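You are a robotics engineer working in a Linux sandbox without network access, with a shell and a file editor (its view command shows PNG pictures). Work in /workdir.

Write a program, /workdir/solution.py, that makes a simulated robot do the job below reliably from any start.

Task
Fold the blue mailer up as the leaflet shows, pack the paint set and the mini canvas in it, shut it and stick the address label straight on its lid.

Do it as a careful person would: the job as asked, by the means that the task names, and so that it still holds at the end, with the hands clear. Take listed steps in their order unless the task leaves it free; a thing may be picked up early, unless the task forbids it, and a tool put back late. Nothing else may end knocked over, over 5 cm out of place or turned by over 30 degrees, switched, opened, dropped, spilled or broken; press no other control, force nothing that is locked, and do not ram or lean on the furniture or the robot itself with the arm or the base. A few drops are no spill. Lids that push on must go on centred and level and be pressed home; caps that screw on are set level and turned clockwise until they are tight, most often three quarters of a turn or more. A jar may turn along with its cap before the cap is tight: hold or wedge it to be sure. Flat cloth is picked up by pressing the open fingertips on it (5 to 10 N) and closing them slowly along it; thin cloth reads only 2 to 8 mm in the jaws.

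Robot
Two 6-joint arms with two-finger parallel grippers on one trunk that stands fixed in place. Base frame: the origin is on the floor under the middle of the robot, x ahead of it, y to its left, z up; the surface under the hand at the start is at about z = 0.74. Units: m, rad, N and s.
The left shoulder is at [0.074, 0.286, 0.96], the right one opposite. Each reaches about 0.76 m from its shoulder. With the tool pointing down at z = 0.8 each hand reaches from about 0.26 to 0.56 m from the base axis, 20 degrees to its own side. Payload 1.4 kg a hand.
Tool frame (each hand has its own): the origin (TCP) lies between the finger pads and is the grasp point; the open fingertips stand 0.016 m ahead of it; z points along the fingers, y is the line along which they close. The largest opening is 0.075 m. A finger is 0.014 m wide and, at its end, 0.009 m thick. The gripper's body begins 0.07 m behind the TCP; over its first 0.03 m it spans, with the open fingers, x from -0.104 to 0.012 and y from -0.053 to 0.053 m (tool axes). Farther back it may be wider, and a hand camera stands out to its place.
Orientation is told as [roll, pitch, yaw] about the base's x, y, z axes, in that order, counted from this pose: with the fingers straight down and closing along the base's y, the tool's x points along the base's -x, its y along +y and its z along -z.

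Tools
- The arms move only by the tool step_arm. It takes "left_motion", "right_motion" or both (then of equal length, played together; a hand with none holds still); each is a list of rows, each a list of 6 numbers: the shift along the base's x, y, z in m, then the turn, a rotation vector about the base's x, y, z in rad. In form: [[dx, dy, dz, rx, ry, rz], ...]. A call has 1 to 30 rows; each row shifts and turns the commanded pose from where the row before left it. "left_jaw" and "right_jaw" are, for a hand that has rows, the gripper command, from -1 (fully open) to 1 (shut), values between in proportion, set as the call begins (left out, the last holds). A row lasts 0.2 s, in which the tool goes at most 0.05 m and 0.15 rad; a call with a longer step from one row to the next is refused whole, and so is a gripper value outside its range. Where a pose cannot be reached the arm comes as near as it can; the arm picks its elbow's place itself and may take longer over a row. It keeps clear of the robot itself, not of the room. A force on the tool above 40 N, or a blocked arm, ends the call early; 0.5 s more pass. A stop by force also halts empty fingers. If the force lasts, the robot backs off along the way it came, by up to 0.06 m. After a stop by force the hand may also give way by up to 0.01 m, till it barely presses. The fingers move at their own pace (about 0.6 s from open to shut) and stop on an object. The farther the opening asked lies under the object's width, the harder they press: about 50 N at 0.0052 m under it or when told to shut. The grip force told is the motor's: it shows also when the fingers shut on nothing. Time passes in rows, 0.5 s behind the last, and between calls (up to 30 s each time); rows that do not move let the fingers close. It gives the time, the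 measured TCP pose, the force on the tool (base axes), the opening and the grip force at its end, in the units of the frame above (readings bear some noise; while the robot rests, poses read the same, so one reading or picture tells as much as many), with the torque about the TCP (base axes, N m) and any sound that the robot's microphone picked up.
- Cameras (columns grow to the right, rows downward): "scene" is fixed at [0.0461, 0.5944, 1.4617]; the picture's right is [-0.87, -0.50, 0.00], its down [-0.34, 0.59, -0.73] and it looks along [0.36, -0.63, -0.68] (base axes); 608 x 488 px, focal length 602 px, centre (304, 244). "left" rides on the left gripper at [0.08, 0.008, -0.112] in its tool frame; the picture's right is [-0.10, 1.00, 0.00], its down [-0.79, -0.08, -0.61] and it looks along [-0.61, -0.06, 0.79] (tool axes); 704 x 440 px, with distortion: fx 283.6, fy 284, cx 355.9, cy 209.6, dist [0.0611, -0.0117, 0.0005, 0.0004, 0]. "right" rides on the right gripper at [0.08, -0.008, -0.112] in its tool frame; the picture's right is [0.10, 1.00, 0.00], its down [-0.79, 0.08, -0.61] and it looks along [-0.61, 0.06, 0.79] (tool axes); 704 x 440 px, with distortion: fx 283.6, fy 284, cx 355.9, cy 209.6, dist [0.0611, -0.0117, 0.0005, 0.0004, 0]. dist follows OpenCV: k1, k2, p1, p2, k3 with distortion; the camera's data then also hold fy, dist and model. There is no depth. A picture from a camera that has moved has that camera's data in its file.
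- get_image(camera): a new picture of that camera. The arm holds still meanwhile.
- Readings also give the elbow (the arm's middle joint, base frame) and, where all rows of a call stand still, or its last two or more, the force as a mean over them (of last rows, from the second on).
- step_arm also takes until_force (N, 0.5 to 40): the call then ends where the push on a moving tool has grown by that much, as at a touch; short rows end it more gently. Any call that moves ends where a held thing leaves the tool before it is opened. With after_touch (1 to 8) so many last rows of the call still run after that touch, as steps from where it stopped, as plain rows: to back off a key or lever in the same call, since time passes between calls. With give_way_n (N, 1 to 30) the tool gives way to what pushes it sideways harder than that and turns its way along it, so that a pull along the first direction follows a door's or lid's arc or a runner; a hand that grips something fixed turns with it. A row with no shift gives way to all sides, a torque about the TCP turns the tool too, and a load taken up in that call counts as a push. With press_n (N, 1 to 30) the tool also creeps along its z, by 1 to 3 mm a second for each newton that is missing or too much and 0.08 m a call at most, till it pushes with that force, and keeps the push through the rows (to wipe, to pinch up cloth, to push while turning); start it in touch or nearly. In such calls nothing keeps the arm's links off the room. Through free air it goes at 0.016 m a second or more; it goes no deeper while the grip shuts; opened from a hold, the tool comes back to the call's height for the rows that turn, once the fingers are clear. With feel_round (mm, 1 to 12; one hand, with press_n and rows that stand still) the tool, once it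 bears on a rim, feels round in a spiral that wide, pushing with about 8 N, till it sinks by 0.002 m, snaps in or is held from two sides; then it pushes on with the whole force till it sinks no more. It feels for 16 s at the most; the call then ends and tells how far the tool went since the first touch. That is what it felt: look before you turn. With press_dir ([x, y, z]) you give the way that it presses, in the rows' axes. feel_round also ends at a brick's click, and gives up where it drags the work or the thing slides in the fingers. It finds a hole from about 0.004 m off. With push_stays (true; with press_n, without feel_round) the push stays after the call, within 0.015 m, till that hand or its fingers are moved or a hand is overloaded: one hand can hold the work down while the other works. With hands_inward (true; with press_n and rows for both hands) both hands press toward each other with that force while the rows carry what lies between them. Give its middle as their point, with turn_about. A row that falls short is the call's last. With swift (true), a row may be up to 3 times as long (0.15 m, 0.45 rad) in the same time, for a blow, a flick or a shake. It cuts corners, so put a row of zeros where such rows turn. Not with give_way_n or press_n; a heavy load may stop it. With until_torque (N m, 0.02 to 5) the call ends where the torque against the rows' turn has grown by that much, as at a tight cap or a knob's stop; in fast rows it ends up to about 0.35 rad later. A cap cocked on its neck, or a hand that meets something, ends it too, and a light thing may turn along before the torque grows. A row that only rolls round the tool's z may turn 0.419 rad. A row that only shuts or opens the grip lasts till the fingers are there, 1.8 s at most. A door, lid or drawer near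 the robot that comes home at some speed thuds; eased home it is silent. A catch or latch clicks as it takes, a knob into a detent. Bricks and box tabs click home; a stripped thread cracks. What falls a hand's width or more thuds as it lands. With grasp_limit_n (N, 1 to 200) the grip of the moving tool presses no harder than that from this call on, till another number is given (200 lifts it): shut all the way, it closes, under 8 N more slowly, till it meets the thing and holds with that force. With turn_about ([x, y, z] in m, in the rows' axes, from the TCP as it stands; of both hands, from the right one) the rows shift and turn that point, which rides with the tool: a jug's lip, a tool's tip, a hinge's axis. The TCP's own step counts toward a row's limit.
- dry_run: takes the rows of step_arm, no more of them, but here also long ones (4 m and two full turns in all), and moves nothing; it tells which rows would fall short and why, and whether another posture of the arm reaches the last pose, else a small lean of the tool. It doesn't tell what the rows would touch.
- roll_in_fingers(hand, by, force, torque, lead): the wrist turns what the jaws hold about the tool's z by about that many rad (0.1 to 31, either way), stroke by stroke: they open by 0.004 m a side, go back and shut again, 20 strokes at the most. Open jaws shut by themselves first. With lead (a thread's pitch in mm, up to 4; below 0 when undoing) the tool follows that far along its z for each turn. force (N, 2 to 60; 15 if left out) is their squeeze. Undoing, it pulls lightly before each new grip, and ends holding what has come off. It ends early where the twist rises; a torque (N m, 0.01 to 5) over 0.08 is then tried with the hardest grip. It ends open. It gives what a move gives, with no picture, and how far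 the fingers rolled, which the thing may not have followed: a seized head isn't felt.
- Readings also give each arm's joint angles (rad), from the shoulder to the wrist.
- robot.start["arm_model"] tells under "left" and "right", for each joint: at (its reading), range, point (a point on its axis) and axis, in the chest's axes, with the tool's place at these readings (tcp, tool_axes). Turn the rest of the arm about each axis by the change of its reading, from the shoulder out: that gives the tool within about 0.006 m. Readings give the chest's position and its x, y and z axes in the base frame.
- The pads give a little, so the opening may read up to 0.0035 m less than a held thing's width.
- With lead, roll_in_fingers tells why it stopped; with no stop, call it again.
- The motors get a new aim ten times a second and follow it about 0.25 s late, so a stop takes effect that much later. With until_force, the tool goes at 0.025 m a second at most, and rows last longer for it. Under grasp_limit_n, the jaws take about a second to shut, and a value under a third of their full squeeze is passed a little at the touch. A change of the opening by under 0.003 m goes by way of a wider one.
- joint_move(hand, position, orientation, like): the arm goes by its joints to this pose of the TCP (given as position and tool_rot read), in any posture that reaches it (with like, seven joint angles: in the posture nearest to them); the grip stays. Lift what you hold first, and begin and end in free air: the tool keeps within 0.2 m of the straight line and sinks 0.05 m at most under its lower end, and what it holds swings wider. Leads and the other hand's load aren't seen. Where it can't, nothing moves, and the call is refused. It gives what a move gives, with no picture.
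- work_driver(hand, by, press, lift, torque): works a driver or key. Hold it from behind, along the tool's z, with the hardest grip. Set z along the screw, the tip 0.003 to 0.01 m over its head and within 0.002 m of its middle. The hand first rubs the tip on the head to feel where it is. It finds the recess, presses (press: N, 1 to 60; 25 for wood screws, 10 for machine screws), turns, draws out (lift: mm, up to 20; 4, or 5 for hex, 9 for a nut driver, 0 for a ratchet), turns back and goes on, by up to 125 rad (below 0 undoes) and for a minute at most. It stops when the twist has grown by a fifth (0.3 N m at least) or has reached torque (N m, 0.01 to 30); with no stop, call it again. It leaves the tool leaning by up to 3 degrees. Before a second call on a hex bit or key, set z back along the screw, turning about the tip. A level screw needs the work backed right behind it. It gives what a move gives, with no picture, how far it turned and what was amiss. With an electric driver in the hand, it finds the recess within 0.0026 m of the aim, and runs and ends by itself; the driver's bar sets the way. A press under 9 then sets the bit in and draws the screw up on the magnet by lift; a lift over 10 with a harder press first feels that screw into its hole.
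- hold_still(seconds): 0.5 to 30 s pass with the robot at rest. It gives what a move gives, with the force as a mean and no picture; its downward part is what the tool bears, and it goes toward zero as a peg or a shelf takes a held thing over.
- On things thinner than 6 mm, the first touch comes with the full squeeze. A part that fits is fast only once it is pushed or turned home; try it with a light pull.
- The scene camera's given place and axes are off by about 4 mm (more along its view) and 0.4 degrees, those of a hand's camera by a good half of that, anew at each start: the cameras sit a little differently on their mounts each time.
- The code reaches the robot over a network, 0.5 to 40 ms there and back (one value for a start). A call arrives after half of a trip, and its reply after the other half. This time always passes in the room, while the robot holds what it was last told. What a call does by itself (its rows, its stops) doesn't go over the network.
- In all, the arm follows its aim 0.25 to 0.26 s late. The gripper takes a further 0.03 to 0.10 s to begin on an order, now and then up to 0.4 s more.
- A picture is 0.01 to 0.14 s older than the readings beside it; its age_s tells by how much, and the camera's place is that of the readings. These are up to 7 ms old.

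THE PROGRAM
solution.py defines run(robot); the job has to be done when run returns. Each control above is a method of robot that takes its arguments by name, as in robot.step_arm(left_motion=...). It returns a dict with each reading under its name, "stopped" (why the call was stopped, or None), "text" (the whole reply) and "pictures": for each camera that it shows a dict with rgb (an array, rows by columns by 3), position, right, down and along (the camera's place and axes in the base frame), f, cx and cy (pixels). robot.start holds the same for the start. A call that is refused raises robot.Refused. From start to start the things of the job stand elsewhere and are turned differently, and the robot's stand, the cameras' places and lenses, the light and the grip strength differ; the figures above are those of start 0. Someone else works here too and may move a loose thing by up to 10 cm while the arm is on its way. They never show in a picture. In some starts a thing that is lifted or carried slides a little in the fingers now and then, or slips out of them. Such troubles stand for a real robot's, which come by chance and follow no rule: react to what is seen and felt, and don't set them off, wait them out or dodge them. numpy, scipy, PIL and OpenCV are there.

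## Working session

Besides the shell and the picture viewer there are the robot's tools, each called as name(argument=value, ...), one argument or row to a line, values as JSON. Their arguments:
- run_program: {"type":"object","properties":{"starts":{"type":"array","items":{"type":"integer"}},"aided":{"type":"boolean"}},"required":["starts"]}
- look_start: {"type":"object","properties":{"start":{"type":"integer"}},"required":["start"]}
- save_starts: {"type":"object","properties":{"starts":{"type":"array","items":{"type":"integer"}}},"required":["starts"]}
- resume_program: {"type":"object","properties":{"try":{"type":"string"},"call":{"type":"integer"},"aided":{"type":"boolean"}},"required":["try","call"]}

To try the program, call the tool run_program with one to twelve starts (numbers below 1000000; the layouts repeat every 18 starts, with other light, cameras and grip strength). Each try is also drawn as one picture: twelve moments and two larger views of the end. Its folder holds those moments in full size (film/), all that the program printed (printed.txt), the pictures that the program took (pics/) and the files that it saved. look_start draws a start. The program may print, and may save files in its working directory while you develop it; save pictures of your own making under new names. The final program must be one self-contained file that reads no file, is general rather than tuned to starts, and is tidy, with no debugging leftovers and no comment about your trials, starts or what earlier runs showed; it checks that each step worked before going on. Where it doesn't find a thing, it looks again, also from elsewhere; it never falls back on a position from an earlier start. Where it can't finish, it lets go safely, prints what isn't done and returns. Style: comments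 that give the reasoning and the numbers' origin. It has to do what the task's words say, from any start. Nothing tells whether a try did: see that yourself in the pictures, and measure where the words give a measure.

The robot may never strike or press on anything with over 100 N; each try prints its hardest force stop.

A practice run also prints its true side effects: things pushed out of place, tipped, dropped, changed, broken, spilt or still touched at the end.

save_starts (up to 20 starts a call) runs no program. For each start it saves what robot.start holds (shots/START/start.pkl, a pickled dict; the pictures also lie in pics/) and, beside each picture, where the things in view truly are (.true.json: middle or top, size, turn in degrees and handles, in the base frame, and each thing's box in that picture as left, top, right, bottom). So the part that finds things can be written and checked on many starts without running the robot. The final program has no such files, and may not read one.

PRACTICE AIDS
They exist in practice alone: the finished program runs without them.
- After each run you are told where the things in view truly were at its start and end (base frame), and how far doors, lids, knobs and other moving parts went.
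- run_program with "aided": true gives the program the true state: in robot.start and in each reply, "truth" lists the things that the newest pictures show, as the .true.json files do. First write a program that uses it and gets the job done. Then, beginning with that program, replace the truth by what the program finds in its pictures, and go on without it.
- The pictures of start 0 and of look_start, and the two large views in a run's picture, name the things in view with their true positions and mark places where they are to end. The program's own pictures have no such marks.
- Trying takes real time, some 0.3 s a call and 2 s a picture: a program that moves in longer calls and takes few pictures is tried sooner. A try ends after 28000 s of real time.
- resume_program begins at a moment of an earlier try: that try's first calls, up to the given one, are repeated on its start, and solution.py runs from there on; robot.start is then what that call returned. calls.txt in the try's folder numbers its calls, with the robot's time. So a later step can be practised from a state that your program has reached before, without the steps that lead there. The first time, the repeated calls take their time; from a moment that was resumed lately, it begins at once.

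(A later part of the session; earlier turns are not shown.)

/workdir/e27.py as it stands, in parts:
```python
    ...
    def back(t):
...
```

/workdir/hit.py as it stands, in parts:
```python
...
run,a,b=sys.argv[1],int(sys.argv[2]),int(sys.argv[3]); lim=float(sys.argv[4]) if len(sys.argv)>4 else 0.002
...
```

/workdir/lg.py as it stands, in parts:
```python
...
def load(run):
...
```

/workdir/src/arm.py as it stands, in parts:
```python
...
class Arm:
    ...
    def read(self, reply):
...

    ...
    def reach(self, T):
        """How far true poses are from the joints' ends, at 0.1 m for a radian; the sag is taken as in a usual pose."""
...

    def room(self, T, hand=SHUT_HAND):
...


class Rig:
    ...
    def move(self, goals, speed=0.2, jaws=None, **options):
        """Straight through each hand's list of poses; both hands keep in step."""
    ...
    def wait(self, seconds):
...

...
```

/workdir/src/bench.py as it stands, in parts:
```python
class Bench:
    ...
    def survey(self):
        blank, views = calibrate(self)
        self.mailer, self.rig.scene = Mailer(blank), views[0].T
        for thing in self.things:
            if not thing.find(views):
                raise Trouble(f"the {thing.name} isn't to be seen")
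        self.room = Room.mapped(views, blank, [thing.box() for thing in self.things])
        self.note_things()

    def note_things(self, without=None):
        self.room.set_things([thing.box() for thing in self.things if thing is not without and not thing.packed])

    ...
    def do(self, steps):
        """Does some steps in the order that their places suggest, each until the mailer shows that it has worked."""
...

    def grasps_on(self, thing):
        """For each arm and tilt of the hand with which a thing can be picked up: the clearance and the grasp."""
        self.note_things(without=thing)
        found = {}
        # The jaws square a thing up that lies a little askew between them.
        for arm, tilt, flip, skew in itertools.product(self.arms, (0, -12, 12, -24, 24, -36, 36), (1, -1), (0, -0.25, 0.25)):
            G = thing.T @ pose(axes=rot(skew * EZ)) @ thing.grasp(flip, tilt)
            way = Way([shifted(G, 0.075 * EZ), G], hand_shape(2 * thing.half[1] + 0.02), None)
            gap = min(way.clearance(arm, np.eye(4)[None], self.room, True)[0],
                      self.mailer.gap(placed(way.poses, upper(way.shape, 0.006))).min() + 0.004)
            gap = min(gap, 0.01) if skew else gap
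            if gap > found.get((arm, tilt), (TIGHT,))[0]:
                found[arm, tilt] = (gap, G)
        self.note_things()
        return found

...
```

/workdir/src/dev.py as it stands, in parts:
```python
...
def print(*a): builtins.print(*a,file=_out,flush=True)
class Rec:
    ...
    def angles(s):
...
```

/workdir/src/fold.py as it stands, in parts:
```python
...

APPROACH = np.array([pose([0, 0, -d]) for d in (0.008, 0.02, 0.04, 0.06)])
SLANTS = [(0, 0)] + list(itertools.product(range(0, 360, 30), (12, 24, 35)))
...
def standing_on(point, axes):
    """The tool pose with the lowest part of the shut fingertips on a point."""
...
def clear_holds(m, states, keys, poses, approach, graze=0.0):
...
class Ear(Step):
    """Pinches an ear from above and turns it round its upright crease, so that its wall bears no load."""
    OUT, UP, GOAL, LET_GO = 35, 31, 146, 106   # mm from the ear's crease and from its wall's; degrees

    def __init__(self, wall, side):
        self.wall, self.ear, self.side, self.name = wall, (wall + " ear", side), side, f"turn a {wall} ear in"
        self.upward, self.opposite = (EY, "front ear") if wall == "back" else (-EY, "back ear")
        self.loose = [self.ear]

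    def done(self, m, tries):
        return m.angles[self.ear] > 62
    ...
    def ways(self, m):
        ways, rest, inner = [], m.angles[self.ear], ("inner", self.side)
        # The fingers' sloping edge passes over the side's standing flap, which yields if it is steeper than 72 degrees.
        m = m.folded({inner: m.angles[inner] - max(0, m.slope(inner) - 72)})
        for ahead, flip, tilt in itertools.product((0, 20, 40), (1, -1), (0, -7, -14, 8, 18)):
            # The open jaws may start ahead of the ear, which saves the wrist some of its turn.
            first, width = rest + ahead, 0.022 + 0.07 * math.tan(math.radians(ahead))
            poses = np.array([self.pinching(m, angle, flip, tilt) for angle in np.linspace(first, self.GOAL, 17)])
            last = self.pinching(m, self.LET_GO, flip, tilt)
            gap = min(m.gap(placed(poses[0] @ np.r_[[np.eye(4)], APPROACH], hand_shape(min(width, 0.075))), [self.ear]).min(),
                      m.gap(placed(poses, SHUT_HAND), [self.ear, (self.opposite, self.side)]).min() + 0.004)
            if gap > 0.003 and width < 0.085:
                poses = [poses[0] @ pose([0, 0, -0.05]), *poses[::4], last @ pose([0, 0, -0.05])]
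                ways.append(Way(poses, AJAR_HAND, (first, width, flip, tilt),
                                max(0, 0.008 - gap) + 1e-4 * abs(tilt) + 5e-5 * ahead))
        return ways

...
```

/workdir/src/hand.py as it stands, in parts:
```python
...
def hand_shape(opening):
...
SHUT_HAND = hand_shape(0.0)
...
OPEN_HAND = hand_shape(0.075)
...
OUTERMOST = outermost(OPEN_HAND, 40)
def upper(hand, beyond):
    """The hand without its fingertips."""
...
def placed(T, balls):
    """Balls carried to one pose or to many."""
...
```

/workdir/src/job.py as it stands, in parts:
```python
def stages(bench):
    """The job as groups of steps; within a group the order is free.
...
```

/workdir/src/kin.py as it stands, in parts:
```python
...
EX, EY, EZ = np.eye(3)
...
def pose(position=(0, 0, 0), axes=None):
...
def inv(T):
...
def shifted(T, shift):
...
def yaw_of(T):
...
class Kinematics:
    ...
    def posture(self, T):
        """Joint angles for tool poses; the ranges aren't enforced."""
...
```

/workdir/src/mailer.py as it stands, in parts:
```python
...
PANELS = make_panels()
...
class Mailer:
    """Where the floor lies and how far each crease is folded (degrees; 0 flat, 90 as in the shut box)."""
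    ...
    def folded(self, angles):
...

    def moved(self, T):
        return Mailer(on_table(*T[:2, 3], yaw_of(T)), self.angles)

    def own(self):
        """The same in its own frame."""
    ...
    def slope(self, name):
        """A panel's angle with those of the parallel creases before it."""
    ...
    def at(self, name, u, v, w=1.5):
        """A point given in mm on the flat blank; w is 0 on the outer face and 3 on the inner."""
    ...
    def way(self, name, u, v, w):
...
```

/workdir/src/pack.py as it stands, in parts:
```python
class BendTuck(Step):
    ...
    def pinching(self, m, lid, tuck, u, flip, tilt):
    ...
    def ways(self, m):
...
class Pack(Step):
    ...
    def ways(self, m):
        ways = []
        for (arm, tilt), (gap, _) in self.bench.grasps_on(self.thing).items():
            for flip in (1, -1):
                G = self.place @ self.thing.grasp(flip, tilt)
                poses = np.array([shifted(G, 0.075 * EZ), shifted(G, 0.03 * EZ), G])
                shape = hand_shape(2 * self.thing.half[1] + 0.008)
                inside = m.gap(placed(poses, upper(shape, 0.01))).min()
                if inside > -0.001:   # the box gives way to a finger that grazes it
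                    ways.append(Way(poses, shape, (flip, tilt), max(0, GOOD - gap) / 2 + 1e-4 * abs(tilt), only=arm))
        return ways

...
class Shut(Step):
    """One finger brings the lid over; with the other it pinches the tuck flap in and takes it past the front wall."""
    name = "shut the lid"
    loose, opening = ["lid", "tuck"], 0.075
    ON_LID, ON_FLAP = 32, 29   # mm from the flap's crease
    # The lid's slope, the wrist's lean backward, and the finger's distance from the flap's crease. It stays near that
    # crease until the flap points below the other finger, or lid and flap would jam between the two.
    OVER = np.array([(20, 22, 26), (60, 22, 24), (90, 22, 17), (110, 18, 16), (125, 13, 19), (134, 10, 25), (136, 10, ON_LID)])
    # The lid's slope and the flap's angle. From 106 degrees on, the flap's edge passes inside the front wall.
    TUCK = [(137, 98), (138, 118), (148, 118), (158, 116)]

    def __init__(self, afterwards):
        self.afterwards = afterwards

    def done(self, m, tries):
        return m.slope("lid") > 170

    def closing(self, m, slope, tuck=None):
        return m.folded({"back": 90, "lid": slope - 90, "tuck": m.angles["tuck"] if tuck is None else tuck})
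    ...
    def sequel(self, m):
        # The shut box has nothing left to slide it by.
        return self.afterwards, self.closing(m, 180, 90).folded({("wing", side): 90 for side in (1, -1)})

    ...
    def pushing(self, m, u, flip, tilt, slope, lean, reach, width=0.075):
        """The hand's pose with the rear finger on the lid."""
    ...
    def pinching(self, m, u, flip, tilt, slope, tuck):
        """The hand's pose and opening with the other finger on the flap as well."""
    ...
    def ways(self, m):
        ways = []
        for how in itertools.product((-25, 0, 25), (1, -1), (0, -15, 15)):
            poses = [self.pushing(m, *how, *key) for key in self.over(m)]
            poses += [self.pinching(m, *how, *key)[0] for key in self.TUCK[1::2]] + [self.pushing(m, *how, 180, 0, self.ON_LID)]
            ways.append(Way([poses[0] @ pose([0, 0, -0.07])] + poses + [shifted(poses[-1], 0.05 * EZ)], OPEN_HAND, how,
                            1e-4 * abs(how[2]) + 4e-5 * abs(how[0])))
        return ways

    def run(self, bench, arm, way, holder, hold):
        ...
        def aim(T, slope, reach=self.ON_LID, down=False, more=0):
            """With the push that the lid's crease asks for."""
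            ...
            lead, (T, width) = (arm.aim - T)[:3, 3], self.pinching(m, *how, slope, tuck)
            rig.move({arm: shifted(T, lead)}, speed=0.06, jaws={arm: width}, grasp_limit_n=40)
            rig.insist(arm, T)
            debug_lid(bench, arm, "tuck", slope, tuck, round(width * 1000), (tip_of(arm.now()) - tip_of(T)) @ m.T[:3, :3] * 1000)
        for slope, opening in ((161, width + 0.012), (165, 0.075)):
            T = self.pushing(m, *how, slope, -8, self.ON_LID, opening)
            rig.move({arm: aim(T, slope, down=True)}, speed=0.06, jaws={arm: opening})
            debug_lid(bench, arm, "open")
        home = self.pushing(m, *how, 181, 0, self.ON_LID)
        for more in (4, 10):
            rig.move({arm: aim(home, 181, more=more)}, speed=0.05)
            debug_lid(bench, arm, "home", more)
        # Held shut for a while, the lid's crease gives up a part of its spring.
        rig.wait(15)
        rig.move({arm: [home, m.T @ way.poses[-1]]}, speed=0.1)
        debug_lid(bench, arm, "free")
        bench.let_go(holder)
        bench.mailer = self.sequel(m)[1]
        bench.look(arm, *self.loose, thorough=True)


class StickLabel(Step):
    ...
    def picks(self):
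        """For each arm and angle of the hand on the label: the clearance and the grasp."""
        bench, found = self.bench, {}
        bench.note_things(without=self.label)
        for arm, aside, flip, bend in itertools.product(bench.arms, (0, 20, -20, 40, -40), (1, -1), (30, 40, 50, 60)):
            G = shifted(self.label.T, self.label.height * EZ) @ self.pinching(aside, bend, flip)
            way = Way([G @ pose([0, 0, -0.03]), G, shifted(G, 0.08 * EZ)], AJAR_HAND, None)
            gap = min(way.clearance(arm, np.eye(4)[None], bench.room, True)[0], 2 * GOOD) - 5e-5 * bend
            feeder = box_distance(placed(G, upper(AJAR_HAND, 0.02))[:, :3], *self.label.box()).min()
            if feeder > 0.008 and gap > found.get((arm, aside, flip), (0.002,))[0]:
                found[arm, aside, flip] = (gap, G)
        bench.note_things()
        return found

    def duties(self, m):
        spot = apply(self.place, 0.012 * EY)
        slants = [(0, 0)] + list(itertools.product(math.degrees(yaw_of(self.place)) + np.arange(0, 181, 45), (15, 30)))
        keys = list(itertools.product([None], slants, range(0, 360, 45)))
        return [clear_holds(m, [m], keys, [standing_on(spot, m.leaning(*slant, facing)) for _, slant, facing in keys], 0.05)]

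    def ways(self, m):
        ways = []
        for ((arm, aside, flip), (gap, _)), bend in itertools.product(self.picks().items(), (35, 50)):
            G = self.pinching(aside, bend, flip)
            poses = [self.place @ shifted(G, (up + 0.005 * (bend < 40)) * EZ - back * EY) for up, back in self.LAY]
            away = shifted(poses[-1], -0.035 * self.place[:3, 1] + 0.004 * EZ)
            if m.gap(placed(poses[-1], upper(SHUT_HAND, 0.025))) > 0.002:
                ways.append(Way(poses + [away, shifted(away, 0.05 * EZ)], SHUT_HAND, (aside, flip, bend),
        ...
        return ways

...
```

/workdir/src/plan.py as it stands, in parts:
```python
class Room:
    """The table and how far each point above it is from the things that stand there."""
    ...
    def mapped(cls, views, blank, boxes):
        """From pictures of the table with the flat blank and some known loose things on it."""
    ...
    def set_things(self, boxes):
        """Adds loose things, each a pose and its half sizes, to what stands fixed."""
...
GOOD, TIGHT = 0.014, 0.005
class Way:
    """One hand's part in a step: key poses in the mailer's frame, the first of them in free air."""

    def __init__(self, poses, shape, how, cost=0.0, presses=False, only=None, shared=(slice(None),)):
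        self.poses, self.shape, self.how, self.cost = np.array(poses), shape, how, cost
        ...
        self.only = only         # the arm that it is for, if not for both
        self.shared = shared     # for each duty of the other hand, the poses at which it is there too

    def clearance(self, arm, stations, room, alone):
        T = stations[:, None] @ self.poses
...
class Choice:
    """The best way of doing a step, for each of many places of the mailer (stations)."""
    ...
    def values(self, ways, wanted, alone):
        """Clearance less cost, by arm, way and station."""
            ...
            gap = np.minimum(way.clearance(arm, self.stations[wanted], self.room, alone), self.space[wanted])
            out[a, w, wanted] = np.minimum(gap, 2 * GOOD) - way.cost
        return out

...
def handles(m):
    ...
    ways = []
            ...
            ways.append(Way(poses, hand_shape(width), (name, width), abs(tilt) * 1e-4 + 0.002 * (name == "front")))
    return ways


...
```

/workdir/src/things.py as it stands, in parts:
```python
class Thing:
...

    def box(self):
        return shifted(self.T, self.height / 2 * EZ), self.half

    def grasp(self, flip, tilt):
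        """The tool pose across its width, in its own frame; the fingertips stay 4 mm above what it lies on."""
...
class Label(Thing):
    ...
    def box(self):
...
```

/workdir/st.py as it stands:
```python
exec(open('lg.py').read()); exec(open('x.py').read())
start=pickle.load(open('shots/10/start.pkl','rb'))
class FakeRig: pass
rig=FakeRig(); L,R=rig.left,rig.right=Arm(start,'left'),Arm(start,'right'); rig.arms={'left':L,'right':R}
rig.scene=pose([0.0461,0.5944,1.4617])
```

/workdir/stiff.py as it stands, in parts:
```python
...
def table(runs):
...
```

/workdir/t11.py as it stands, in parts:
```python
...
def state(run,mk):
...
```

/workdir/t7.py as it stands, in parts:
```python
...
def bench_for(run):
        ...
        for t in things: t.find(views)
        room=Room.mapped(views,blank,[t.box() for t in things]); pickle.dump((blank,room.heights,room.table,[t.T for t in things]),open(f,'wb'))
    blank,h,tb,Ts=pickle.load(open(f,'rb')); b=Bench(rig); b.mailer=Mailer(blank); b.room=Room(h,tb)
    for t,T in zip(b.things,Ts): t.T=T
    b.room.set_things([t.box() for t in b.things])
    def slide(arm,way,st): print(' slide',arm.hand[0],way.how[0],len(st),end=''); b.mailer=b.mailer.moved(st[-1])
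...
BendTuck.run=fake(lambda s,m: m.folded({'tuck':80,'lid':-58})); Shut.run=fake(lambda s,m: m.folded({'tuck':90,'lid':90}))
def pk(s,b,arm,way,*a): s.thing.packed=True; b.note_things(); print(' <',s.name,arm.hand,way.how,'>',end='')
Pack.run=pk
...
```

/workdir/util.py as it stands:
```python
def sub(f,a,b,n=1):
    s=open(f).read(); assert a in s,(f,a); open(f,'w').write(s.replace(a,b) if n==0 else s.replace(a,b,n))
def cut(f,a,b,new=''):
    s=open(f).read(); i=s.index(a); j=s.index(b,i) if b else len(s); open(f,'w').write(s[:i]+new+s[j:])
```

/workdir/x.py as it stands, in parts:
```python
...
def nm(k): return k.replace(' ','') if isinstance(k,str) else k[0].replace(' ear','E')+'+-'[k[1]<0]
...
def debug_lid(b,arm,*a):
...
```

```bash
cd /workdir; export OMP_NUM_THREADS=1 OPENBLAS_NUM_THREADS=1; grep -n "\.box()" src/*.py *.py | grep -v "^solution\|^t[0-9]*\.py" | cut -c1-170; grep -ln "\.box()" t*.py | tr '\n' ' '
cat > /tmp/p.py <<'E'
exec(open('util.py').read())
f='src/things.py'
sub(f,'''    def box(self):
        return shifted(self.T, self.height / 2 * EZ), self.half
''','''    def boxes(self):
        """The room that it takes: poses and half sizes."""
        return [(shifted(self.T, self.height / 2 * EZ), self.half)]
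''')
sub(f,'''    def box(self):
        return self.T @ pose([0, self.BEHIND, self.height / 2]), self.FEEDER
''','''    def boxes(self):
        # The label itself is brushed off by the lightest touch, so it is given 5 mm more.
        return [(self.T @ pose([0, behind, self.height / 2]), half)
                for behind, half in ((self.BEHIND, self.FEEDER), (0, self.half + [0.005, 0.005, self.height / 2]))]
''')
f='src/bench.py'
sub(f,'[thing.box() for thing in self.things])','[thing.boxes()[0] for thing in self.things])')
sub(f,'''self.room.set_things([thing.box() for thing in self.things if thing is not without and not thing.packed])''',
'''self.room.set_things([box for thing in self.things if thing is not without and not thing.packed for box in thing.boxes()])''')
f='src/pack.py'
sub(f,'*self.label.box())','*self.label.boxes()[0])')
sub(f,'''        return self.afterwards, self.closing(m, 180, 90).folded({("wing", side): 90 for side in (1, -1)})''','''        return self.afterwards, m.shut()''')
sub(f,'''        bench.mailer = self.sequel(m)[1]''','''        bench.mailer = m.shut()''')
sub(f,'''        return [clear_holds(m, [m], keys, [standing_on(spot''','''        return [clear_holds(m.shut(), [m.shut()], keys, [standing_on(spot''')
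sub(f,'''if m.gap(placed(poses[-1], upper(SHUT_HAND, 0.025))) > 0.002:''','''if m.shut().gap(placed(poses[-1], upper(SHUT_HAND, 0.025))) > 0.002:''')
f='src/mailer.py'
sub(f,'''    def moved(self, T):''','''    def shut(self):
        return self.folded({name: 90 for name in ("front", "back", "lid", "tuck", ("wing", 1), ("wing", -1))})

    def moved(self, T):''')
f='src/fold.py'
sub(f,'OUT, UP, GOAL, LET_GO = 35, 31, 146, 106','OUT, UP, GOAL, LET_GO = 36, 35, 146, 106')
cut(f,'''        # The fingers' sloping edge passes over the side's standing flap''','''        for ahead, flip, tilt in''','''        # The side's standing flap yields to the fingers' sloping edge, but they may also catch it and drag it along.
        near, m = (m.folded({inner: m.angles[inner] - give}) for give in (3, max(3, m.slope(inner) - 72)))
''')
sub(f,'''            gap = min(m.gap(placed(poses[0] @ np.r_[[np.eye(4)], APPROACH], hand_shape(min(width, 0.075))), [self.ear]).min(),
                      m.gap(placed(poses, SHUT_HAND), [self.ear, (self.opposite, self.side)]).min() + 0.004)
''','''            coming, turning = placed(poses[0] @ APPROACH, hand_shape(min(width, 0.075))), placed(poses, SHUT_HAND)
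            gap = min(m.gap(coming, [self.ear]).min(), m.gap(turning, [self.ear, (self.opposite, self.side)]).min() + 0.004)
            catch = max(0, 0.007 - near.gap(np.vstack([coming, turning]), set(PANELS) - {inner}).min())
''')
sub(f,'max(0, 0.008 - gap) + 1e-4 * abs(tilt) + 5e-5 * ahead','max(0, 0.008 - gap, 2 * catch) + 1e-4 * abs(tilt) + 5e-5 * ahead')
sub(f,'for d in (0.008, 0.02, 0.04, 0.06)])','for d in (0, 0.008, 0.02, 0.04, 0.06)])')
for g in ('t7.py',):
    s=open(g).read().replace('Room.mapped(views,blank,[t.box() for t in things])','Room.mapped(views,blank,[t.boxes()[0] for t in things])').replace('b.room.set_things([t.box() for t in b.things])','b.note_things()'); open(g,'w').write(s)
E
python3 /tmp/p.py; grep -n APPROACH src/*.py; cat lg.py | head -20
cat > t24.py <<'E'
exec(open('st.py').read())
for sl in (76,84,92):
  for wall,rest in (('front',-38),('back',-45)):
    m=Mailer(np.eye(4),{'front':90,('top',1):50,('inner',1):sl-50,('front ear',1):-38,('front ear',-1):86}|({'back':90,'lid':-52,'tuck':20,('front ear',1):86,('back ear',1):-45,('back ear',-1):86} if wall=='back' else {}))
    print(sl,wall,' '.join(f"{round(w.how[0]-rest)},{w.how[2]},{w.how[3]}:{w.cost*1000:.0f}" for w in Ear(wall,1).ways(m)))
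E
python3 t24.py
```

```text
src/bench.py:18:        self.room = Room.mapped(views, blank, [thing.box() for thing in self.things])
src/bench.py:22:        self.room.set_things([thing.box() for thing in self.things if thing is not without and not thing.packed])
src/pack.py:212:            feeder = box_distance(placed(G, upper(AJAR_HAND, 0.02))[:, :3], *self.label.box()).min()
r4.py:16:    t0=time.time(); room=Room.mapped(views,blank,[t.box() for t in things]); 
t7.py src/fold.py:16:APPROACH = np.array([pose([0, 0, -d]) for d in (0, 0.008, 0.02, 0.04, 0.06)])
src/fold.py:391:            coming, turning = placed(poses[0] @ APPROACH, hand_shape(min(width, 0.075))), placed(poses, SHUT_HAND)
import pickle,sys,glob
exec(''.join(open(f'/workdir/src/{m.strip()}.py').read() for m in open('/workdir/src/ORDER')))
np.set_printoptions(precision=2,suppress=True,linewidth=200)
def load(run):
    L=pickle.load(open(f'/workdir/runs/{run}/log.pkl','rb'))
    for n,k,r in L:
        for c,p in r.get('pictures',{}).items():
            if isinstance(p['rgb'],str): p['rgb']=cv2.imread(f'/workdir/runs/{run}/'+p['rgb'])
            elif p['rgb'].ndim<3: p['rgb']=cv2.imdecode(p['rgb'],1)
    return L
def grid(ims,cols,name='/workdir/pics/z.png'):
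    h=max(i.shape[0] for i in ims); w=max(i.shape[1] for i in ims)
    ims=[np.pad(i,((0,h-i.shape[0]),(0,w-i.shape[1]),(0,0))) for i in ims]
    while len(ims)%cols: ims.append(ims[0]*0)
    cv2.imwrite(name,np.vstack([np.hstack(ims[i:i+cols]) for i in range(0,len(ims),cols)])[...,::-1])
76 front 0,1,0:0 0,1,-7:1 0,1,-14:3 0,1,8:7 0,-1,8:6 0,-1,18:3 20,1,0:3 20,1,-7:2 20,1,-14:4 20,-1,8:7 20,-1,18:4 40,1,0:2 40,1,-7:3 40,1,-14:5 40,1,8:10 40,-1,8:8 40,-1,18:5
76 back 
84 front 0,1,0:5 0,1,-7:1 0,1,-14:3 0,1,8:16 0,-1,8:6 0,-1,18:3 20,1,0:15 20,1,-7:7 20,1,-14:4 20,-1,8:7 20,-1,18:4 40,1,0:7 40,1,-7:3 40,1,-14:5 40,1,8:17 40,-1,8:8 40,-1,18:5
84 back 
92 front 0,1,0:16 0,1,-7:8 0,1,-14:3 0,1,8:21 0,-1,8:6 0,-1,18:3 20,1,0:20 20,1,-7:19 20,1,-14:13 20,-1,8:7 20,-1,18:8 40,1,0:17 40,1,-7:10 40,1,-14:5 40,1,8:23 40,-1,8:8 40,-1,18:5
92 back 
```

```bash
cd /workdir; export OMP_NUM_THREADS=1 OPENBLAS_NUM_THREADS=1; cat > t25.py <<'E'
exec(open('st.py').read())
m=Mailer(np.eye(4),{'front':90,('top',1):50,('inner',1):22,('front ear',-1):86,'back':90,'lid':-52,'tuck':20,('front ear',1):86,('back ear',1):-45,('back ear',-1):86})
e=Ear('back',1)
for e.OUT,e.UP in ((35,31),(36,35),(35,37)):
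  for flip in (1,-1):
    row=[]
    for tilt in (-21,-14,-7,0,8,18):
        P=np.array([e.pinching(m,a,flip,tilt) for a in np.linspace(-45,146,30)]); B=placed(P,SHUT_HAND); C=placed(P[0]@APPROACH,hand_shape(0.022))
        g=lambda B,skip:min((round(1000*m.gap(B,set(PANELS)-{k}).min()),nm(k)) for k in PANELS if k not in skip)
        row.append(f"{tilt}:{g(C,[e.ear])}{g(B,[e.ear,('front ear',1)])}")
    print(flip,e.OUT,e.UP,'  '.join(row).replace("'",""))
E
python3 t25.py; grep -h -B3 "turn a back ear" runs/086*/out.txt | grep -o "backE[+-]=[-0-9]*" | tr '\n' ' '
```

```text
1 35 31 -21:(-3, lid)(-8, lid)  -14:(-3, back)(-8, lid)  -7:(-3, lid)(-8, lid)  0:(-3, lid)(-7, lid)  8:(-7, wing+)(-7, wing+)  18:(-6, wing+)(-6, wing+)
-1 35 31 -21:(-3, lid)(-17, tuck)  -14:(-3, wing+)(-11, tuck)  -7:(-5, wing+)(-5, wing+)  0:(-3, wing+)(-3, wing+)  8:(-7, wing+)(-7, wing+)  18:(-6, wing+)(-6, wing+)
1 36 35 -21:(-3, back)(-8, lid)  -14:(-3, lid)(-8, lid)  -7:(-3, lid)(-8, lid)  0:(-3, lid)(-3, back)  8:(-4, wing+)(-4, wing+)  18:(-3, wing+)(-3, wing+)
-1 36 35 -21:(-3, lid)(-17, tuck)  -14:(-3, lid)(-8, tuck)  -7:(-3, wing+)(-3, wing+)  0:(-3, wing+)(-3, wing+)  8:(-4, wing+)(-4, wing+)  18:(-3, wing+)(-3, inner+)
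1 35 37 -21:(-3, lid)(-8, lid)  -14:(-3, lid)(-8, lid)  -7:(-3, lid)(-8, lid)  0:(-3, lid)(-3, lid)  8:(-3, wing+)(-3, wing+)  18:(-3, wing+)(-3, wing+)
-1 35 37 -21:(-3, wing+)(-17, tuck)  -14:(-3, wing+)(-8, tuck)  -7:(-3, wing+)(-3, wing+)  0:(-3, wing+)(-3, wing+)  8:(-3, wing+)(-3, wing+)  18:(-3, wing+)(-3, inner+)
backE+=-43 backE+=-43 backE-=-50 backE+=-48 backE-=-46 
```

```bash
cd /workdir; export OMP_NUM_THREADS=1 OPENBLAS_NUM_THREADS=1; sed -i "s/'lid':-52,/'lid':-52,('wing',1):90,('wing',-1):90,/" t24.py t25.py; python3 t25.py; python3 t24.py | grep back
```

```text
1 35 31 -21:(-8, wing+)(-22, wing+)  -14:(-8, wing+)(-21, wing+)  -7:(-6, wing+)(-22, wing+)  0:(-8, wing+)(-9, wing+)  8:(-4, wing+)(-8, wing+)  18:(-8, wing+)(-8, wing+)
-1 35 31 -21:(-8, wing+)(-17, tuck)  -14:(-8, wing+)(-11, tuck)  -7:(-4, wing+)(-8, wing+)  0:(-8, wing+)(-8, wing+)  8:(-1, lid)(-1, lid)  18:(10, lid)(-3, inner+)
1 36 35 -21:(-7, wing+)(-19, wing+)  -14:(-8, wing+)(-18, wing+)  -7:(-4, wing+)(-19, wing+)  0:(-8, wing+)(-8, wing+)  8:(-4, wing+)(-8, wing+)  18:(-5, wing+)(-8, wing+)
-1 36 35 -21:(-7, wing+)(-17, tuck)  -14:(-8, wing+)(-8, tuck)  -7:(-3, wing+)(-8, wing+)  0:(-7, wing+)(-7, wing+)  8:(1, lid)(1, lid)  18:(10, lid)(-3, inner+)
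1 35 37 -21:(-6, wing+)(-17, wing+)  -14:(-8, wing+)(-16, wing+)  -7:(-5, wing+)(-17, wing+)  0:(-8, wing+)(-8, wing+)  8:(-4, wing+)(-8, wing+)  18:(-6, wing+)(-8, wing+)
-1 35 37 -21:(-6, wing+)(-17, tuck)  -14:(-8, wing+)(-8, tuck)  -7:(-3, wing+)(-8, wing+)  0:(-8, wing+)(-8, wing+)  8:(1, lid)(1, lid)  18:(9, lid)(-3, inner+)
76 back 20,-1,0:5 20,-1,-7:7 40,-1,0:2 40,-1,-7:3 40,-1,8:10
84 back 20,-1,0:15 20,-1,-7:8 40,-1,0:13 40,-1,-7:3 40,-1,8:23
92 back 20,-1,0:17 20,-1,-7:22 40,-1,0:18 40,-1,-7:12 40,-1,8:24
```

```bash
cd /workdir; export OMP_NUM_THREADS=1 OPENBLAS_NUM_THREADS=1; sed -i 's/(0, -7, -14, 8, 18))/(0, -6, -10, -14, 8, 18))/' src/fold.py; python3 t24.py; ./l 086_start78 | tail -22 | cut -c1-200; python3 - <<'E'
import pickle
for r in (75,76,77,78,79,80,82):
    M=pickle.load(open(f'runs/086_start{r}/marks.pkl','rb'))
    for k in 'bd':
        a=M[k]['extra']['angles']; print(r,k,[round(a['top',s]+a['inner',s]) for s in (1,-1)],[round(a['wing',s]) for s in (1,-1)],round(a['lid']),round(a['front']),end=' | ')
    print()
E
```

```text
76 front 0,1,0:0 0,1,-6:1 0,1,-10:2 0,1,-14:3 0,1,8:7 0,-1,8:6 0,-1,18:3 20,1,0:3 20,1,-6:2 20,1,-10:3 20,1,-14:4 20,-1,8:7 20,-1,18:4 40,1,0:2 40,1,-6:3 40,1,-10:4 40,1,-14:5 40,1,8:10 40,-1,8:8 40,-1,18:5
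76 back 20,-1,0:5 20,-1,-6:5 40,-1,0:2 40,-1,-6:3 40,-1,-10:4 40,-1,8:10
84 front 0,1,0:5 0,1,-6:1 0,1,-10:2 0,1,-14:3 0,1,8:16 0,-1,8:6 0,-1,18:3 20,1,0:15 20,1,-6:8 20,1,-10:3 20,1,-14:4 20,-1,8:7 20,-1,18:4 40,1,0:7 40,1,-6:3 40,1,-10:4 40,1,-14:5 40,1,8:17 40,-1,8:8 40,-1,18:5
84 back 20,-1,0:15 20,-1,-6:9 40,-1,0:13 40,-1,-6:4 40,-1,-10:4 40,-1,8:23
92 front 0,1,0:16 0,1,-6:9 0,1,-10:4 0,1,-14:3 0,1,8:21 0,-1,8:6 0,-1,18:3 20,1,0:20 20,1,-6:20 20,1,-10:17 20,1,-14:13 20,-1,8:7 20,-1,18:8 40,1,0:17 40,1,-6:11 40,1,-10:6 40,1,-14:5 40,1,8:23 40,-1,8:8 40,-1,18:5
92 back 20,-1,0:17 20,-1,-6:23 40,-1,0:18 40,-1,-6:13 40,-1,-10:10 40,-1,8:24
 rolled [88.4, 93.1, 52.2] 24.3 5 -2 
 borne [88.7, 98.2, 50.9] 27.6 19 16 
 swung [88.9, 93.7, 63.7] 24.2 2 3 
 clamp 5.0 [89.8, 70.3, 108.4] 8.9 32 6 
 ease 8.6 [89.8, 70.3, 108.3] 9.3 29 0 
 drag [89.6, 82.3, 98.1] 9.6 6 8 heard: click
 look 0 0.44 [ 0.33 -0.18] -111 outer-=90 top-=90 inner-=90 ?outer-,top-,inner- | lbe=89 lfe=89 liw=97 low=90 lwt=82 
 look 1 0.37 [ 0.33 -0.18] -111 outer-=90 top-=90 inner-=90 | 
== mark f 691
 t 1002 cpu 85
station [ 0.35 -0.18] -141 [21.25] 38.414
 slide right ('outer', -1) 5
 look 0 0.45 [ 0.35 -0.17] -141 | 
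-- bend the tuck flap right (25, 1, -15) ((-1, -35), (215, 15), 0)
 tuck [ 27.2 136.2 60.4] [ 2. -2. 1.] bw=86 liw=95 lwt=84 l=-91 tf=129
 look 0 0.59 [ 0.35 -0.18] -141 lid=-64 tuck=81 ?tuck | l=-61 tf=76 
 look 1 0.46 [ 0.35 -0.18] -141 lid=-61 tuck=80 | 
== mark g 719
 t 1062 cpu 96
== mark z 719
 t 1062 cpu 110
Stopped because there is no room to pack the paint set. Not done: pack the paint set, pack the canvas, shut the lid, stick the label on, press the label down.
75 b [91, 82] [90, 94] -2 86 | 75 d [84, 84] [86, 90] -56 89 | 
76 b [81, 81] [98, 92] -2 92 | 76 d [77, 85] [96, 88] -53 90 | 
77 b [90, 83] [97, 98] -2 92 | 77 d [84, 84] [88, 97] -52 89 | 
78 b [86, 86] [91, 89] -3 97 | 78 d [85, 87] [87, 88] -54 89 | 
79 b [89, 83] [100, 97] -3 95 | 79 d [94, 88] [93, 93] -49 56 | 
80 b [80, 83] [98, 98] -3 87 | 80 d [81, 90] [96, 90] -55 85 | 
82 b [81, 85] [97, 94] 1 92 | 82 d [77, 86] [87, 89] -55 88 | 
```

```bash
cd /workdir; export OMP_NUM_THREADS=1 OPENBLAS_NUM_THREADS=1; grep -n -A8 "^def inv\|^def apply" src/kin.py; cat > /tmp/p.py <<'E'
exec(open('util.py').read())
f='src/plan.py'
sub(f,'only=None, shared=(slice(None),)):','only=None, shared=(slice(None),), errand=None):')
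sub(f,'''at which it is there too
''','''at which it is there too
        self.errand = errand     # the hand's balls where it fetches something, in the room's frame
''')
sub(f,'''            out[a, w, wanted] = np''','''            if way.errand is not None and (ok := gap > TIGHT).any():
                gap[ok] = np.minimum(gap[ok], self.m.gap(placed(np.linalg.inv(self.stations[wanted][ok]), way.errand)))
            out[a, w, wanted] = np''')
f='src/bench.py'
sub(f,'''    def grasps_on(self, thing):''','''    def grasps_on(self, thing, mind_mailer=True):''')
sub(f,'''            gap = min(way.clearance(arm, np.eye(4)[None], self.room, True)[0],
                      self.mailer.gap(placed(way.poses, upper(way.shape, 0.006))).min() + 0.004)
''','''            gap = way.clearance(arm, np.eye(4)[None], self.room, True)[0]
            if mind_mailer:
                gap = min(gap, self.mailer.gap(placed(way.poses, upper(way.shape, 0.006))).min() + 0.004)
''')
f='src/pack.py'
cut(f,'''        for (arm, tilt), (gap, _) in self.bench.grasps_on(self.thing).items():''','''        return ways''','''        # Where the mailer is in the way of a grasp, another station may free it.
        grasps = self.bench.grasps_on(self.thing, mind_mailer=False) | self.bench.grasps_on(self.thing)
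        for ((arm, tilt), (gap, pick)), flip in itertools.product(grasps.items(), (1, -1)):
            G = self.place @ self.thing.grasp(flip, tilt)
            poses = np.array([shifted(G, 0.075 * EZ), shifted(G, 0.03 * EZ), G])
            shape = hand_shape(2 * self.thing.half[1] + 0.008)
            if m.gap(placed(poses, upper(shape, 0.01))).min() > -0.001:   # the box gives way to a finger that grazes it
                errand = np.vstack([placed(shifted(pick, up * EZ), OPEN_HAND[OUTERMOST]) for up in (0, 0.04)])
                ways.append(Way(poses, shape, (flip, tilt), max(0, GOOD - gap) / 2 + 1e-4 * abs(tilt), only=arm, errand=errand))
''')
sub(f,'''    TUCK = [(137, 98), (138, 118), (148, 118), (158, 116)]
''','''    TUCK = [(137, 98), (138, 116), (148, 116), (158, 115)]
    SQUARE = -20   # the lean at which the front finger reaches 0.01 m down the front wall
''')
sub(f,'''+ [self.pushing(m, *how, 180, 0, self.ON_LID)]
''','''
            poses += [self.pushing(m, *how, 180, lean, self.ON_LID, width) for lean, width in ((0, 0.075), (self.SQUARE, 0.05))]
''')
sub(f,'self.TUCK[1::2]] \n','self.TUCK[1::2]]\n')
cut(f,'''        home = self.pushing(m, *how, 181, 0, self.ON_LID)''','''        debug_lid(bench, arm, "free")''','''        rig.move({arm: aim(self.pushing(m, *how, 181, 0, self.ON_LID), 181, more=6)}, speed=0.05)
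        debug_lid(bench, arm, "home")
        # The flap has pushed the front wall out, and only an upright wall holds it down; so that is squeezed back.
        for width in (0.075, 0.056, 0.044, 0.036):
            T = self.pushing(m, *how, 181, self.SQUARE, self.ON_LID, width)
            rig.move({arm: [aim(T, 181, more=8)] * 2}, speed=0.05, jaws={arm: width}, again=2, grasp_limit_n=12)
            debug_lid(bench, arm, "square")
        # Held shut for a while, the lid's crease gives up a part of its spring.
        rig.wait(25)
        T = self.pushing(m, *how, 181, self.SQUARE, self.ON_LID, 0.05)
        rig.move({arm: [aim(T, 181, more=4)] * 2}, speed=0.05, jaws={arm: 0.05})
        debug_lid(bench, arm, "eased")
        rig.move({arm: [T, m.T @ way.poses[-1]]}, speed=0.1)
''')
E
python3 /tmp/p.py; sed -n '/def ways/,/return ways/p' src/pack.py | sed -n 28,42p
cat > t26.py <<'E'
exec(open("t16.py").read().rsplit("if __name"+"__",1)[0])
b=state('086_start78','z'); t=time.time()
for steps in stages(b)[6:]: b.do(steps)
print(time.time()-t)
for r in ('086_start77','086_start75','086_start76','086_start80','086_start82'):
  b=state(r,'i'); t=time.time(); print(r,end='')
  try:
    for steps in stages(b)[8:]: b.do(steps)
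  except Trouble as e: print(e)
  print(time.time()-t)
E
V=1 python3 t26.py
```

```text
56:def inv(T):
57-    return pose(-T[:3, :3].T @ T[:3, 3], T[:3, :3].T)
58-
59-
60:def apply(T, points):
61-    return np.asarray(points, float) @ T[:3, :3].T + T[:3, 3]
62-
63-
64-def turn_about(point, axis, angle):
65-    R = rot(np.asarray(axis, float) * angle)
66-    return pose(point - R @ point, R)
67-
68-
            poses += [self.pinching(m, *how, *key)[0] for key in self.TUCK[1::2]]
            poses += [self.pushing(m, *how, 180, lean, self.ON_LID, width) for lean, width in ((0, 0.075), (self.SQUARE, 0.05))]
            ways.append(Way([poses[0] @ pose([0, 0, -0.07])] + poses + [shifted(poses[-1], 0.05 * EZ)], OPEN_HAND, how,
                            1e-4 * abs(how[2]) + 4e-5 * abs(how[0])))
        return ways
    def ways(self, m):
        ways = []
        for ((arm, aside, flip), (gap, _)), bend in itertools.product(self.picks().items(), (35, 50)):
            G = self.pinching(aside, bend, flip)
            poses = [self.place @ shifted(G, (up + 0.005 * (bend < 40)) * EZ - back * EY) for up, back in self.LAY]
            away = shifted(poses[-1], -0.035 * self.place[:3, 1] + 0.004 * EZ)
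            if m.shut().gap(placed(poses[-1], upper(SHUT_HAND, 0.025))) > 0.002:
                ways.append(Way(poses + [away, shifted(away, 0.05 * EZ)], SHUT_HAND, (aside, flip, bend),
                                max(0, GOOD - gap) / 2 + 5e-5 * abs(aside), only=arm, shared=[slice(-3, None)]))
        return ways
(array([ 0.32, -0.13]), -134, array([22.3], dtype=float32), np.float64(29.14626436994197)) slide r ('outer', -1) 4 < pack the paint set right (-1, 0) >(array([ 0.33, -0.13]), -134, array([21.2], dtype=float32), np.float64(26.0)) slide r ('outer', -1) 2 < pack the canvas right (-1, -36) > <lid> <label left (0, -1, 35) (None, (np.float64(0.0), 30), 270) 0 > <label down>16.792105436325073
086_start77(array([0.38, 0.03]), 48, array([15.75]), np.float64(54.388905057061265)) slide l front 9 <lid> <label left (0, -1, 35) (None, (np.float64(180.0), 30), 90) 180 > <label down>20.178449630737305
086_start75 <lid> <label left (0, -1, 35) (None, (np.float64(0.0), 30), 270) 0 > <label down>4.764836072921753
086_start76(array([0.39, 0.01]), 54, array([15.79]), np.float64(40.95278277772834)) slide l ('outer', 1) 11 <lid> <label left (0, -1, 35) (None, (np.float64(180.0), 30), 90) 180 > <label down>20.49338173866272
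086_start80 <lid> <label right (20, 1, 35) (None, (np.float64(180.0), 15), 270) 0 > <label down>4.867364168167114
086_start82(array([ 0.41, -0.13]), 56, array([15.79]), np.float64(30.560477932315067)) slide r ('outer', -1) 5 <lid> <label left (0, -1, 35) (None, (np.float64(180.0), 30), 90) 180 > <label down>22.41781210899353
```

```bash
cd /workdir; export OMP_NUM_THREADS=1 OPENBLAS_NUM_THREADS=1; python3 t23.py; ./l 086_start81 | cut -c1-200
```

```text
front space [109.5] work -66.8209
tuck space [67.5] work -35.42587
('top', 1) space [95.5] work -100.0
('top', -1) space [148.13] work -8.653272
    right (-22, 1) 0 [ 27.  26.  -9. -22.  28.] [ 91.  73. 109. 124. 109.]
    right (22, 1) 0 [ 40.  40.  -9. -21.  40.] [104.  91. 133. 145. 119.]
    right (22, -1) 0 [ 77.  85. -12. -27.  82.] [ 79.  64. 135. 114.  92.]
('wing', 1) space [81.5] work -47.413967
('wing', -1) space [192.98] work -0.37715977
calibration 34 35 [1.17 1.57 1.47 1.17 1.56 1.76]
 quality paint set 0.661
 quality canvas 0.725
 quality label 0.67
 find paint set [-185. -266. 0.] [-3. 1.] 0 0
 find canvas [-326. -204. 0.] [-2. -0.] -2 0
 find label [132. 313. 0.] [2. 0.] 0 0
== mark a 71
 t 77 cpu 16
aside paint set [ 0.51 -0.41] right (1, -12) [ 0.54 -0.48]
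 quality paint set 0.768
 find paint set [-185. -267. 0.] [-2. 1.] 0 0
 quality paint set 0.685
 find paint set [-194. -342. 0.] [-2. -2.] 0 0
aside canvas [ 0.36 -0.44] right (1, 0) [ 0.36 -0.48]
 quality canvas 0.836
 find canvas [-324. -205. 0.] [-0. -1.] 0 0
 quality canvas 0.866
 find canvas [-349. -247. 0.] [-1. -1.] 0 0
== mark z 98
 t 125 cpu 24
Stopped because there is no room to crease the front flap. Not done: crease the front flap, crease the tuck flap, crease the top flap, crease the wing flap, turn a front ear in, fold the back wall, tu
```

View /workdir/pics/z.png

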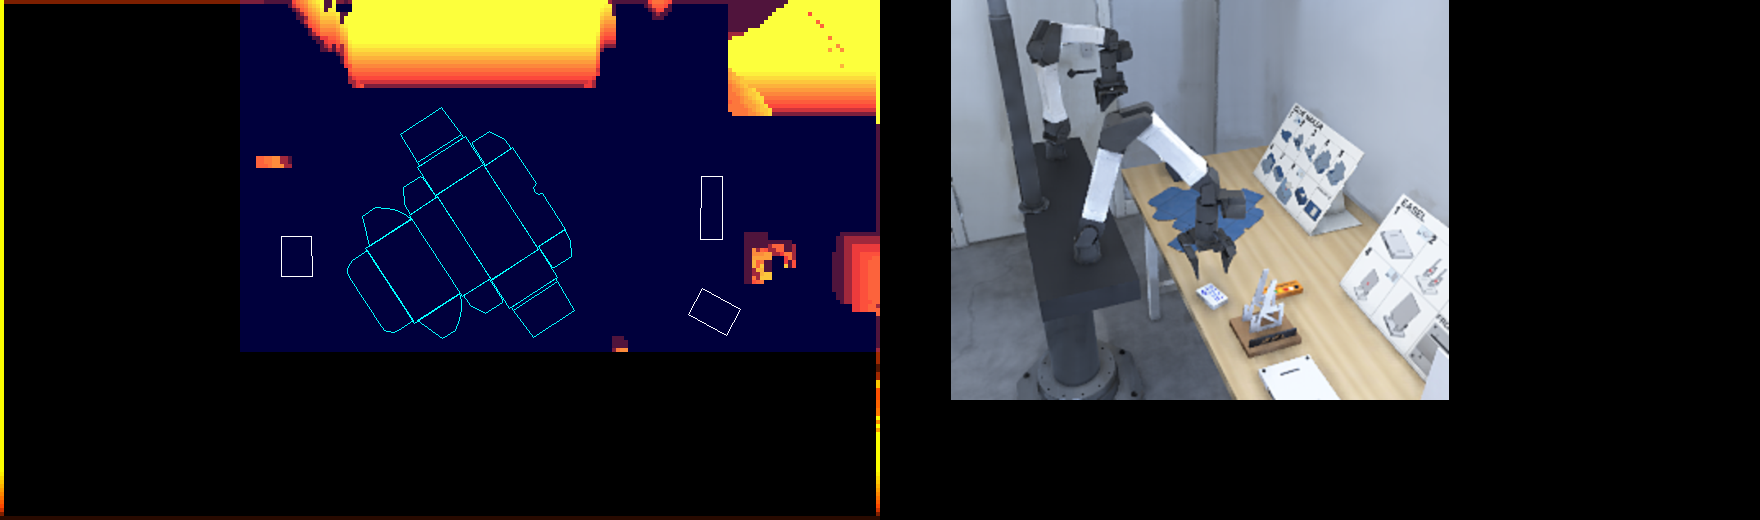

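```bash
cd /workdir; export OMP_NUM_THREADS=1 OPENBLAS_NUM_THREADS=1; cat > t27.py <<'E'
exec(open("t16.py").read().rsplit("if __name"+"__",1)[0])
runs=sorted(glob.glob('runs/08[456]*'))
seen={}
for r in runs:
    r=r[5:]; n=int(r.split('start')[1])
    try: M=pickle.load(open(f'runs/{r}/marks.pkl','rb'))
    except Exception: continue
    b=state(r,'a'); m=b.mailer; c=m.at('floor',0,60)
    print(n%18,r,c[:2],round(np.degrees(yaw_of(m.T))),'edge %.2f'%(np.flatnonzero(b.room.table.any(1))[0]*Room.CELL),[round(max(-1,Choice(s,b).work.max()*1000)) for s in stages(b)[0]])
b=state('086_start81','z'); m=b.mailer
for s in stages(b)[0]:
    for w in s.ways(m.own()):
        T=m.T@w.poses
        for a in b.arms:
            R=a.reach(T)
            if R[1]>0: print(s.flap,a.hand,w.how,(R*1000).round(), [int(np.argmin(np.minimum(q-a.kin.range[:,0],a.kin.range[:,1]-q))) if not np.isnan(q).any() else -1 for q in a.kin.posture(T)])
E
python3 t27.py; sed -n '/def posture/,$p' src/kin.py
```

```text
0 084_start54 [ 0.39 -0.02] -101 edge 0.19 [1, -1, 13, 28, -1, -1]
1 084_start55 [ 0.46 -0.1 ] -122 edge 0.24 [0, -1, 19, -1, -1, -1]
2 084_start56 [ 0.41 -0.14] -110 edge 0.20 [9, 3, 28, 28, -1, -1]
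3 084_start57 [0.38 0.03] 53 edge 0.24 [21, 10, -1, 2, 2, 3]
4 084_start58 [ 0.35 -0.07] -80 edge 0.20 [-1, 14, 28, 13, -1, -1]
5 084_start59 [0.47 0.06] -123 edge 0.30 [-1, -1, 28, 28, 4, -1]
6 084_start60 [ 0.35 -0.08] -103 edge 0.20 [0, 14, 13, 23, -1, -1]
7 084_start61 [ 0.41 -0.05] -110 edge 0.24 [-1, -1, 19, 2, -1, -1]
8 084_start62 [0.4  0.09] -81 edge 0.24 [-1, 4, 24, 28, -1, -1]
10 084_start64 [ 0.43 -0.08] -11 edge 0.20 [-1, -1, -1, 14, -1, 1]
11 085_start65 [ 0.28 -0.17] -91 edge 0.15 [-1, 26, 3, 3, 10, 28]
12 085_start66 [ 0.41 -0.06] 106 edge 0.29 [-1, -1, -1, 28, -1, 28]
13 085_start67 [0.49 0.01] -135 edge 0.25 [-1, -1, 28, -1, -1, -1]
14 085_start68 [ 0.28 -0.17] -87 edge 0.16 [-1, 28, 3, 3, 28, 28]
15 085_start69 [0.34 0.07] 68 edge 0.15 [22, 2, 28, 5, 4, 3]
16 085_start70 [0.41 0.07] -41 edge 0.24 [28, 28, 23, -1, -1, -1]
17 085_start71 [ 0.33 -0.02] -74 edge 0.15 [-1, -1, 28, 5, -1, -1]
0 085_start72 [ 0.4  -0.02] -101 edge 0.20 [1, -1, 25, 28, -1, -1]
1 085_start73 [ 0.45 -0.1 ] -122 edge 0.24 [0, -1, 19, -1, -1, -1]
2 085_start74 [ 0.41 -0.14] -111 edge 0.20 [9, 2, 28, 28, -1, -1]
3 086_start75 [0.38 0.03] 53 edge 0.24 [20, 10, -1, 2, 2, 3]
4 086_start76 [ 0.35 -0.07] -79 edge 0.20 [-1, 14, 28, 13, -1, -1]
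5 086_start77 [0.48 0.06] -123 edge 0.29 [-1, -1, 28, 28, 4, -1]
6 086_start78 [ 0.35 -0.07] -103 edge 0.19 [-1, 14, 9, 22, -1, -1]
7 086_start79 [ 0.41 -0.05] -110 edge 0.24 [-1, -1, 19, 2, -1, -1]
8 086_start80 [0.41 0.09] -81 edge 0.25 [-1, 4, 24, 28, -1, -1]
9 086_start81 [ 0.48 -0.04] 33 edge 0.29 [-1, -1, -1, -1, -1, 0]
10 086_start82 [ 0.43 -0.08] -11 edge 0.20 [-1, -1, -1, 14, -1, 1]
front right (-30, -1) [-100.    7.   42.   39.   23.   28.   28.] [-1, -1, 3, 3, 3, 3, 3]
tuck left (-25, 1) [  64.   90. -100. -100.   80.] [3, 3, -1, -1, 3]
tuck left (-25, -1) [  24.   23.  -35. -100.   26.] [5, 5, 3, -1, 5]
tuck left (25, 1) [  58.   82. -100. -100.   73.] [3, 3, -1, -1, 3]
tuck left (25, -1) [  11.   10. -100. -100.   14.] [5, 5, -1, -1, 5]
('top', -1) right (-22, 1) [ 27.  26.  -9. -22.  28.] [5, 5, 3, 3, 5]
('top', -1) right (-22, -1) [  75.   98.  -17. -100.   94.] [3, 5, 3, -1, 5]
('top', -1) right (22, 1) [ 40.  40.  -9. -21.  40.] [5, 5, 3, 3, 5]
('top', -1) right (22, -1) [ 77.  85. -12. -27.  82.] [3, 5, 3, 3, 5]
('wing', -1) right (163.7, 1) [  62.   76. -100. -100.   73. -100.   72.] [3, 5, -1, -1, 3, -1, 3]
('wing', -1) left (163.7, -1) [  46.   68.   11.   -0.   66. -100.   65.] [3, 3, 3, 3, 3, -1, 3]
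('wing', -1) right (163.7, -1) [  44.   43. -100. -100.   45. -100.   45.] [5, 5, -1, -1, 5, -1, 5]
    def posture(self, T):
        """Joint angles for tool poses; the ranges aren't enforced."""
        return self.at + self.sense * (self.layout(T)[0] - self.zero)

    def margin(self, q):
        """Distance of the nearest joint from its end (rad); below 0 is out of range."""
        # The robot doesn't follow a command with a nearly straight elbow, so that range counts as shorter.
        ends = np.minimum(q - self.range[:, 0], self.range[:, 1] - q).min(-1)
        return np.nan_to_num(np.minimum(ends, q[..., 2] - 0.52), nan=-1)

    def shape(self, T, hand, upper_arm=False):
        """Balls that cover the hand, the wrist's motors and the forearm; only the other arm can meet the upper arm."""
        _, (wrist, pitch_joint, elbow), outward = self.layout(T)
        centres = [wrist + 0.064 * outward] + [pitch_joint + s * (elbow - pitch_joint) for s in np.linspace(0, 1, 6)]
        centres += [elbow + s * (self.points[0] + 0.041 * EZ - elbow) for s in (0, 0.2, 0.4, 0.6, 0.8) if upper_arm]
        centres = np.stack(centres, -2)
        # The radii include the margin that the robot keeps between its arms.
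        radii = np.broadcast_to(np.c_[[0.042, 0.045] + [0.036] * 5 + [0.045] * 5 * upper_arm], centres.shape[:-1] + (1,))
        return np.concatenate([placed(T, hand), np.concatenate([centres, radii], -1)], -2)
```

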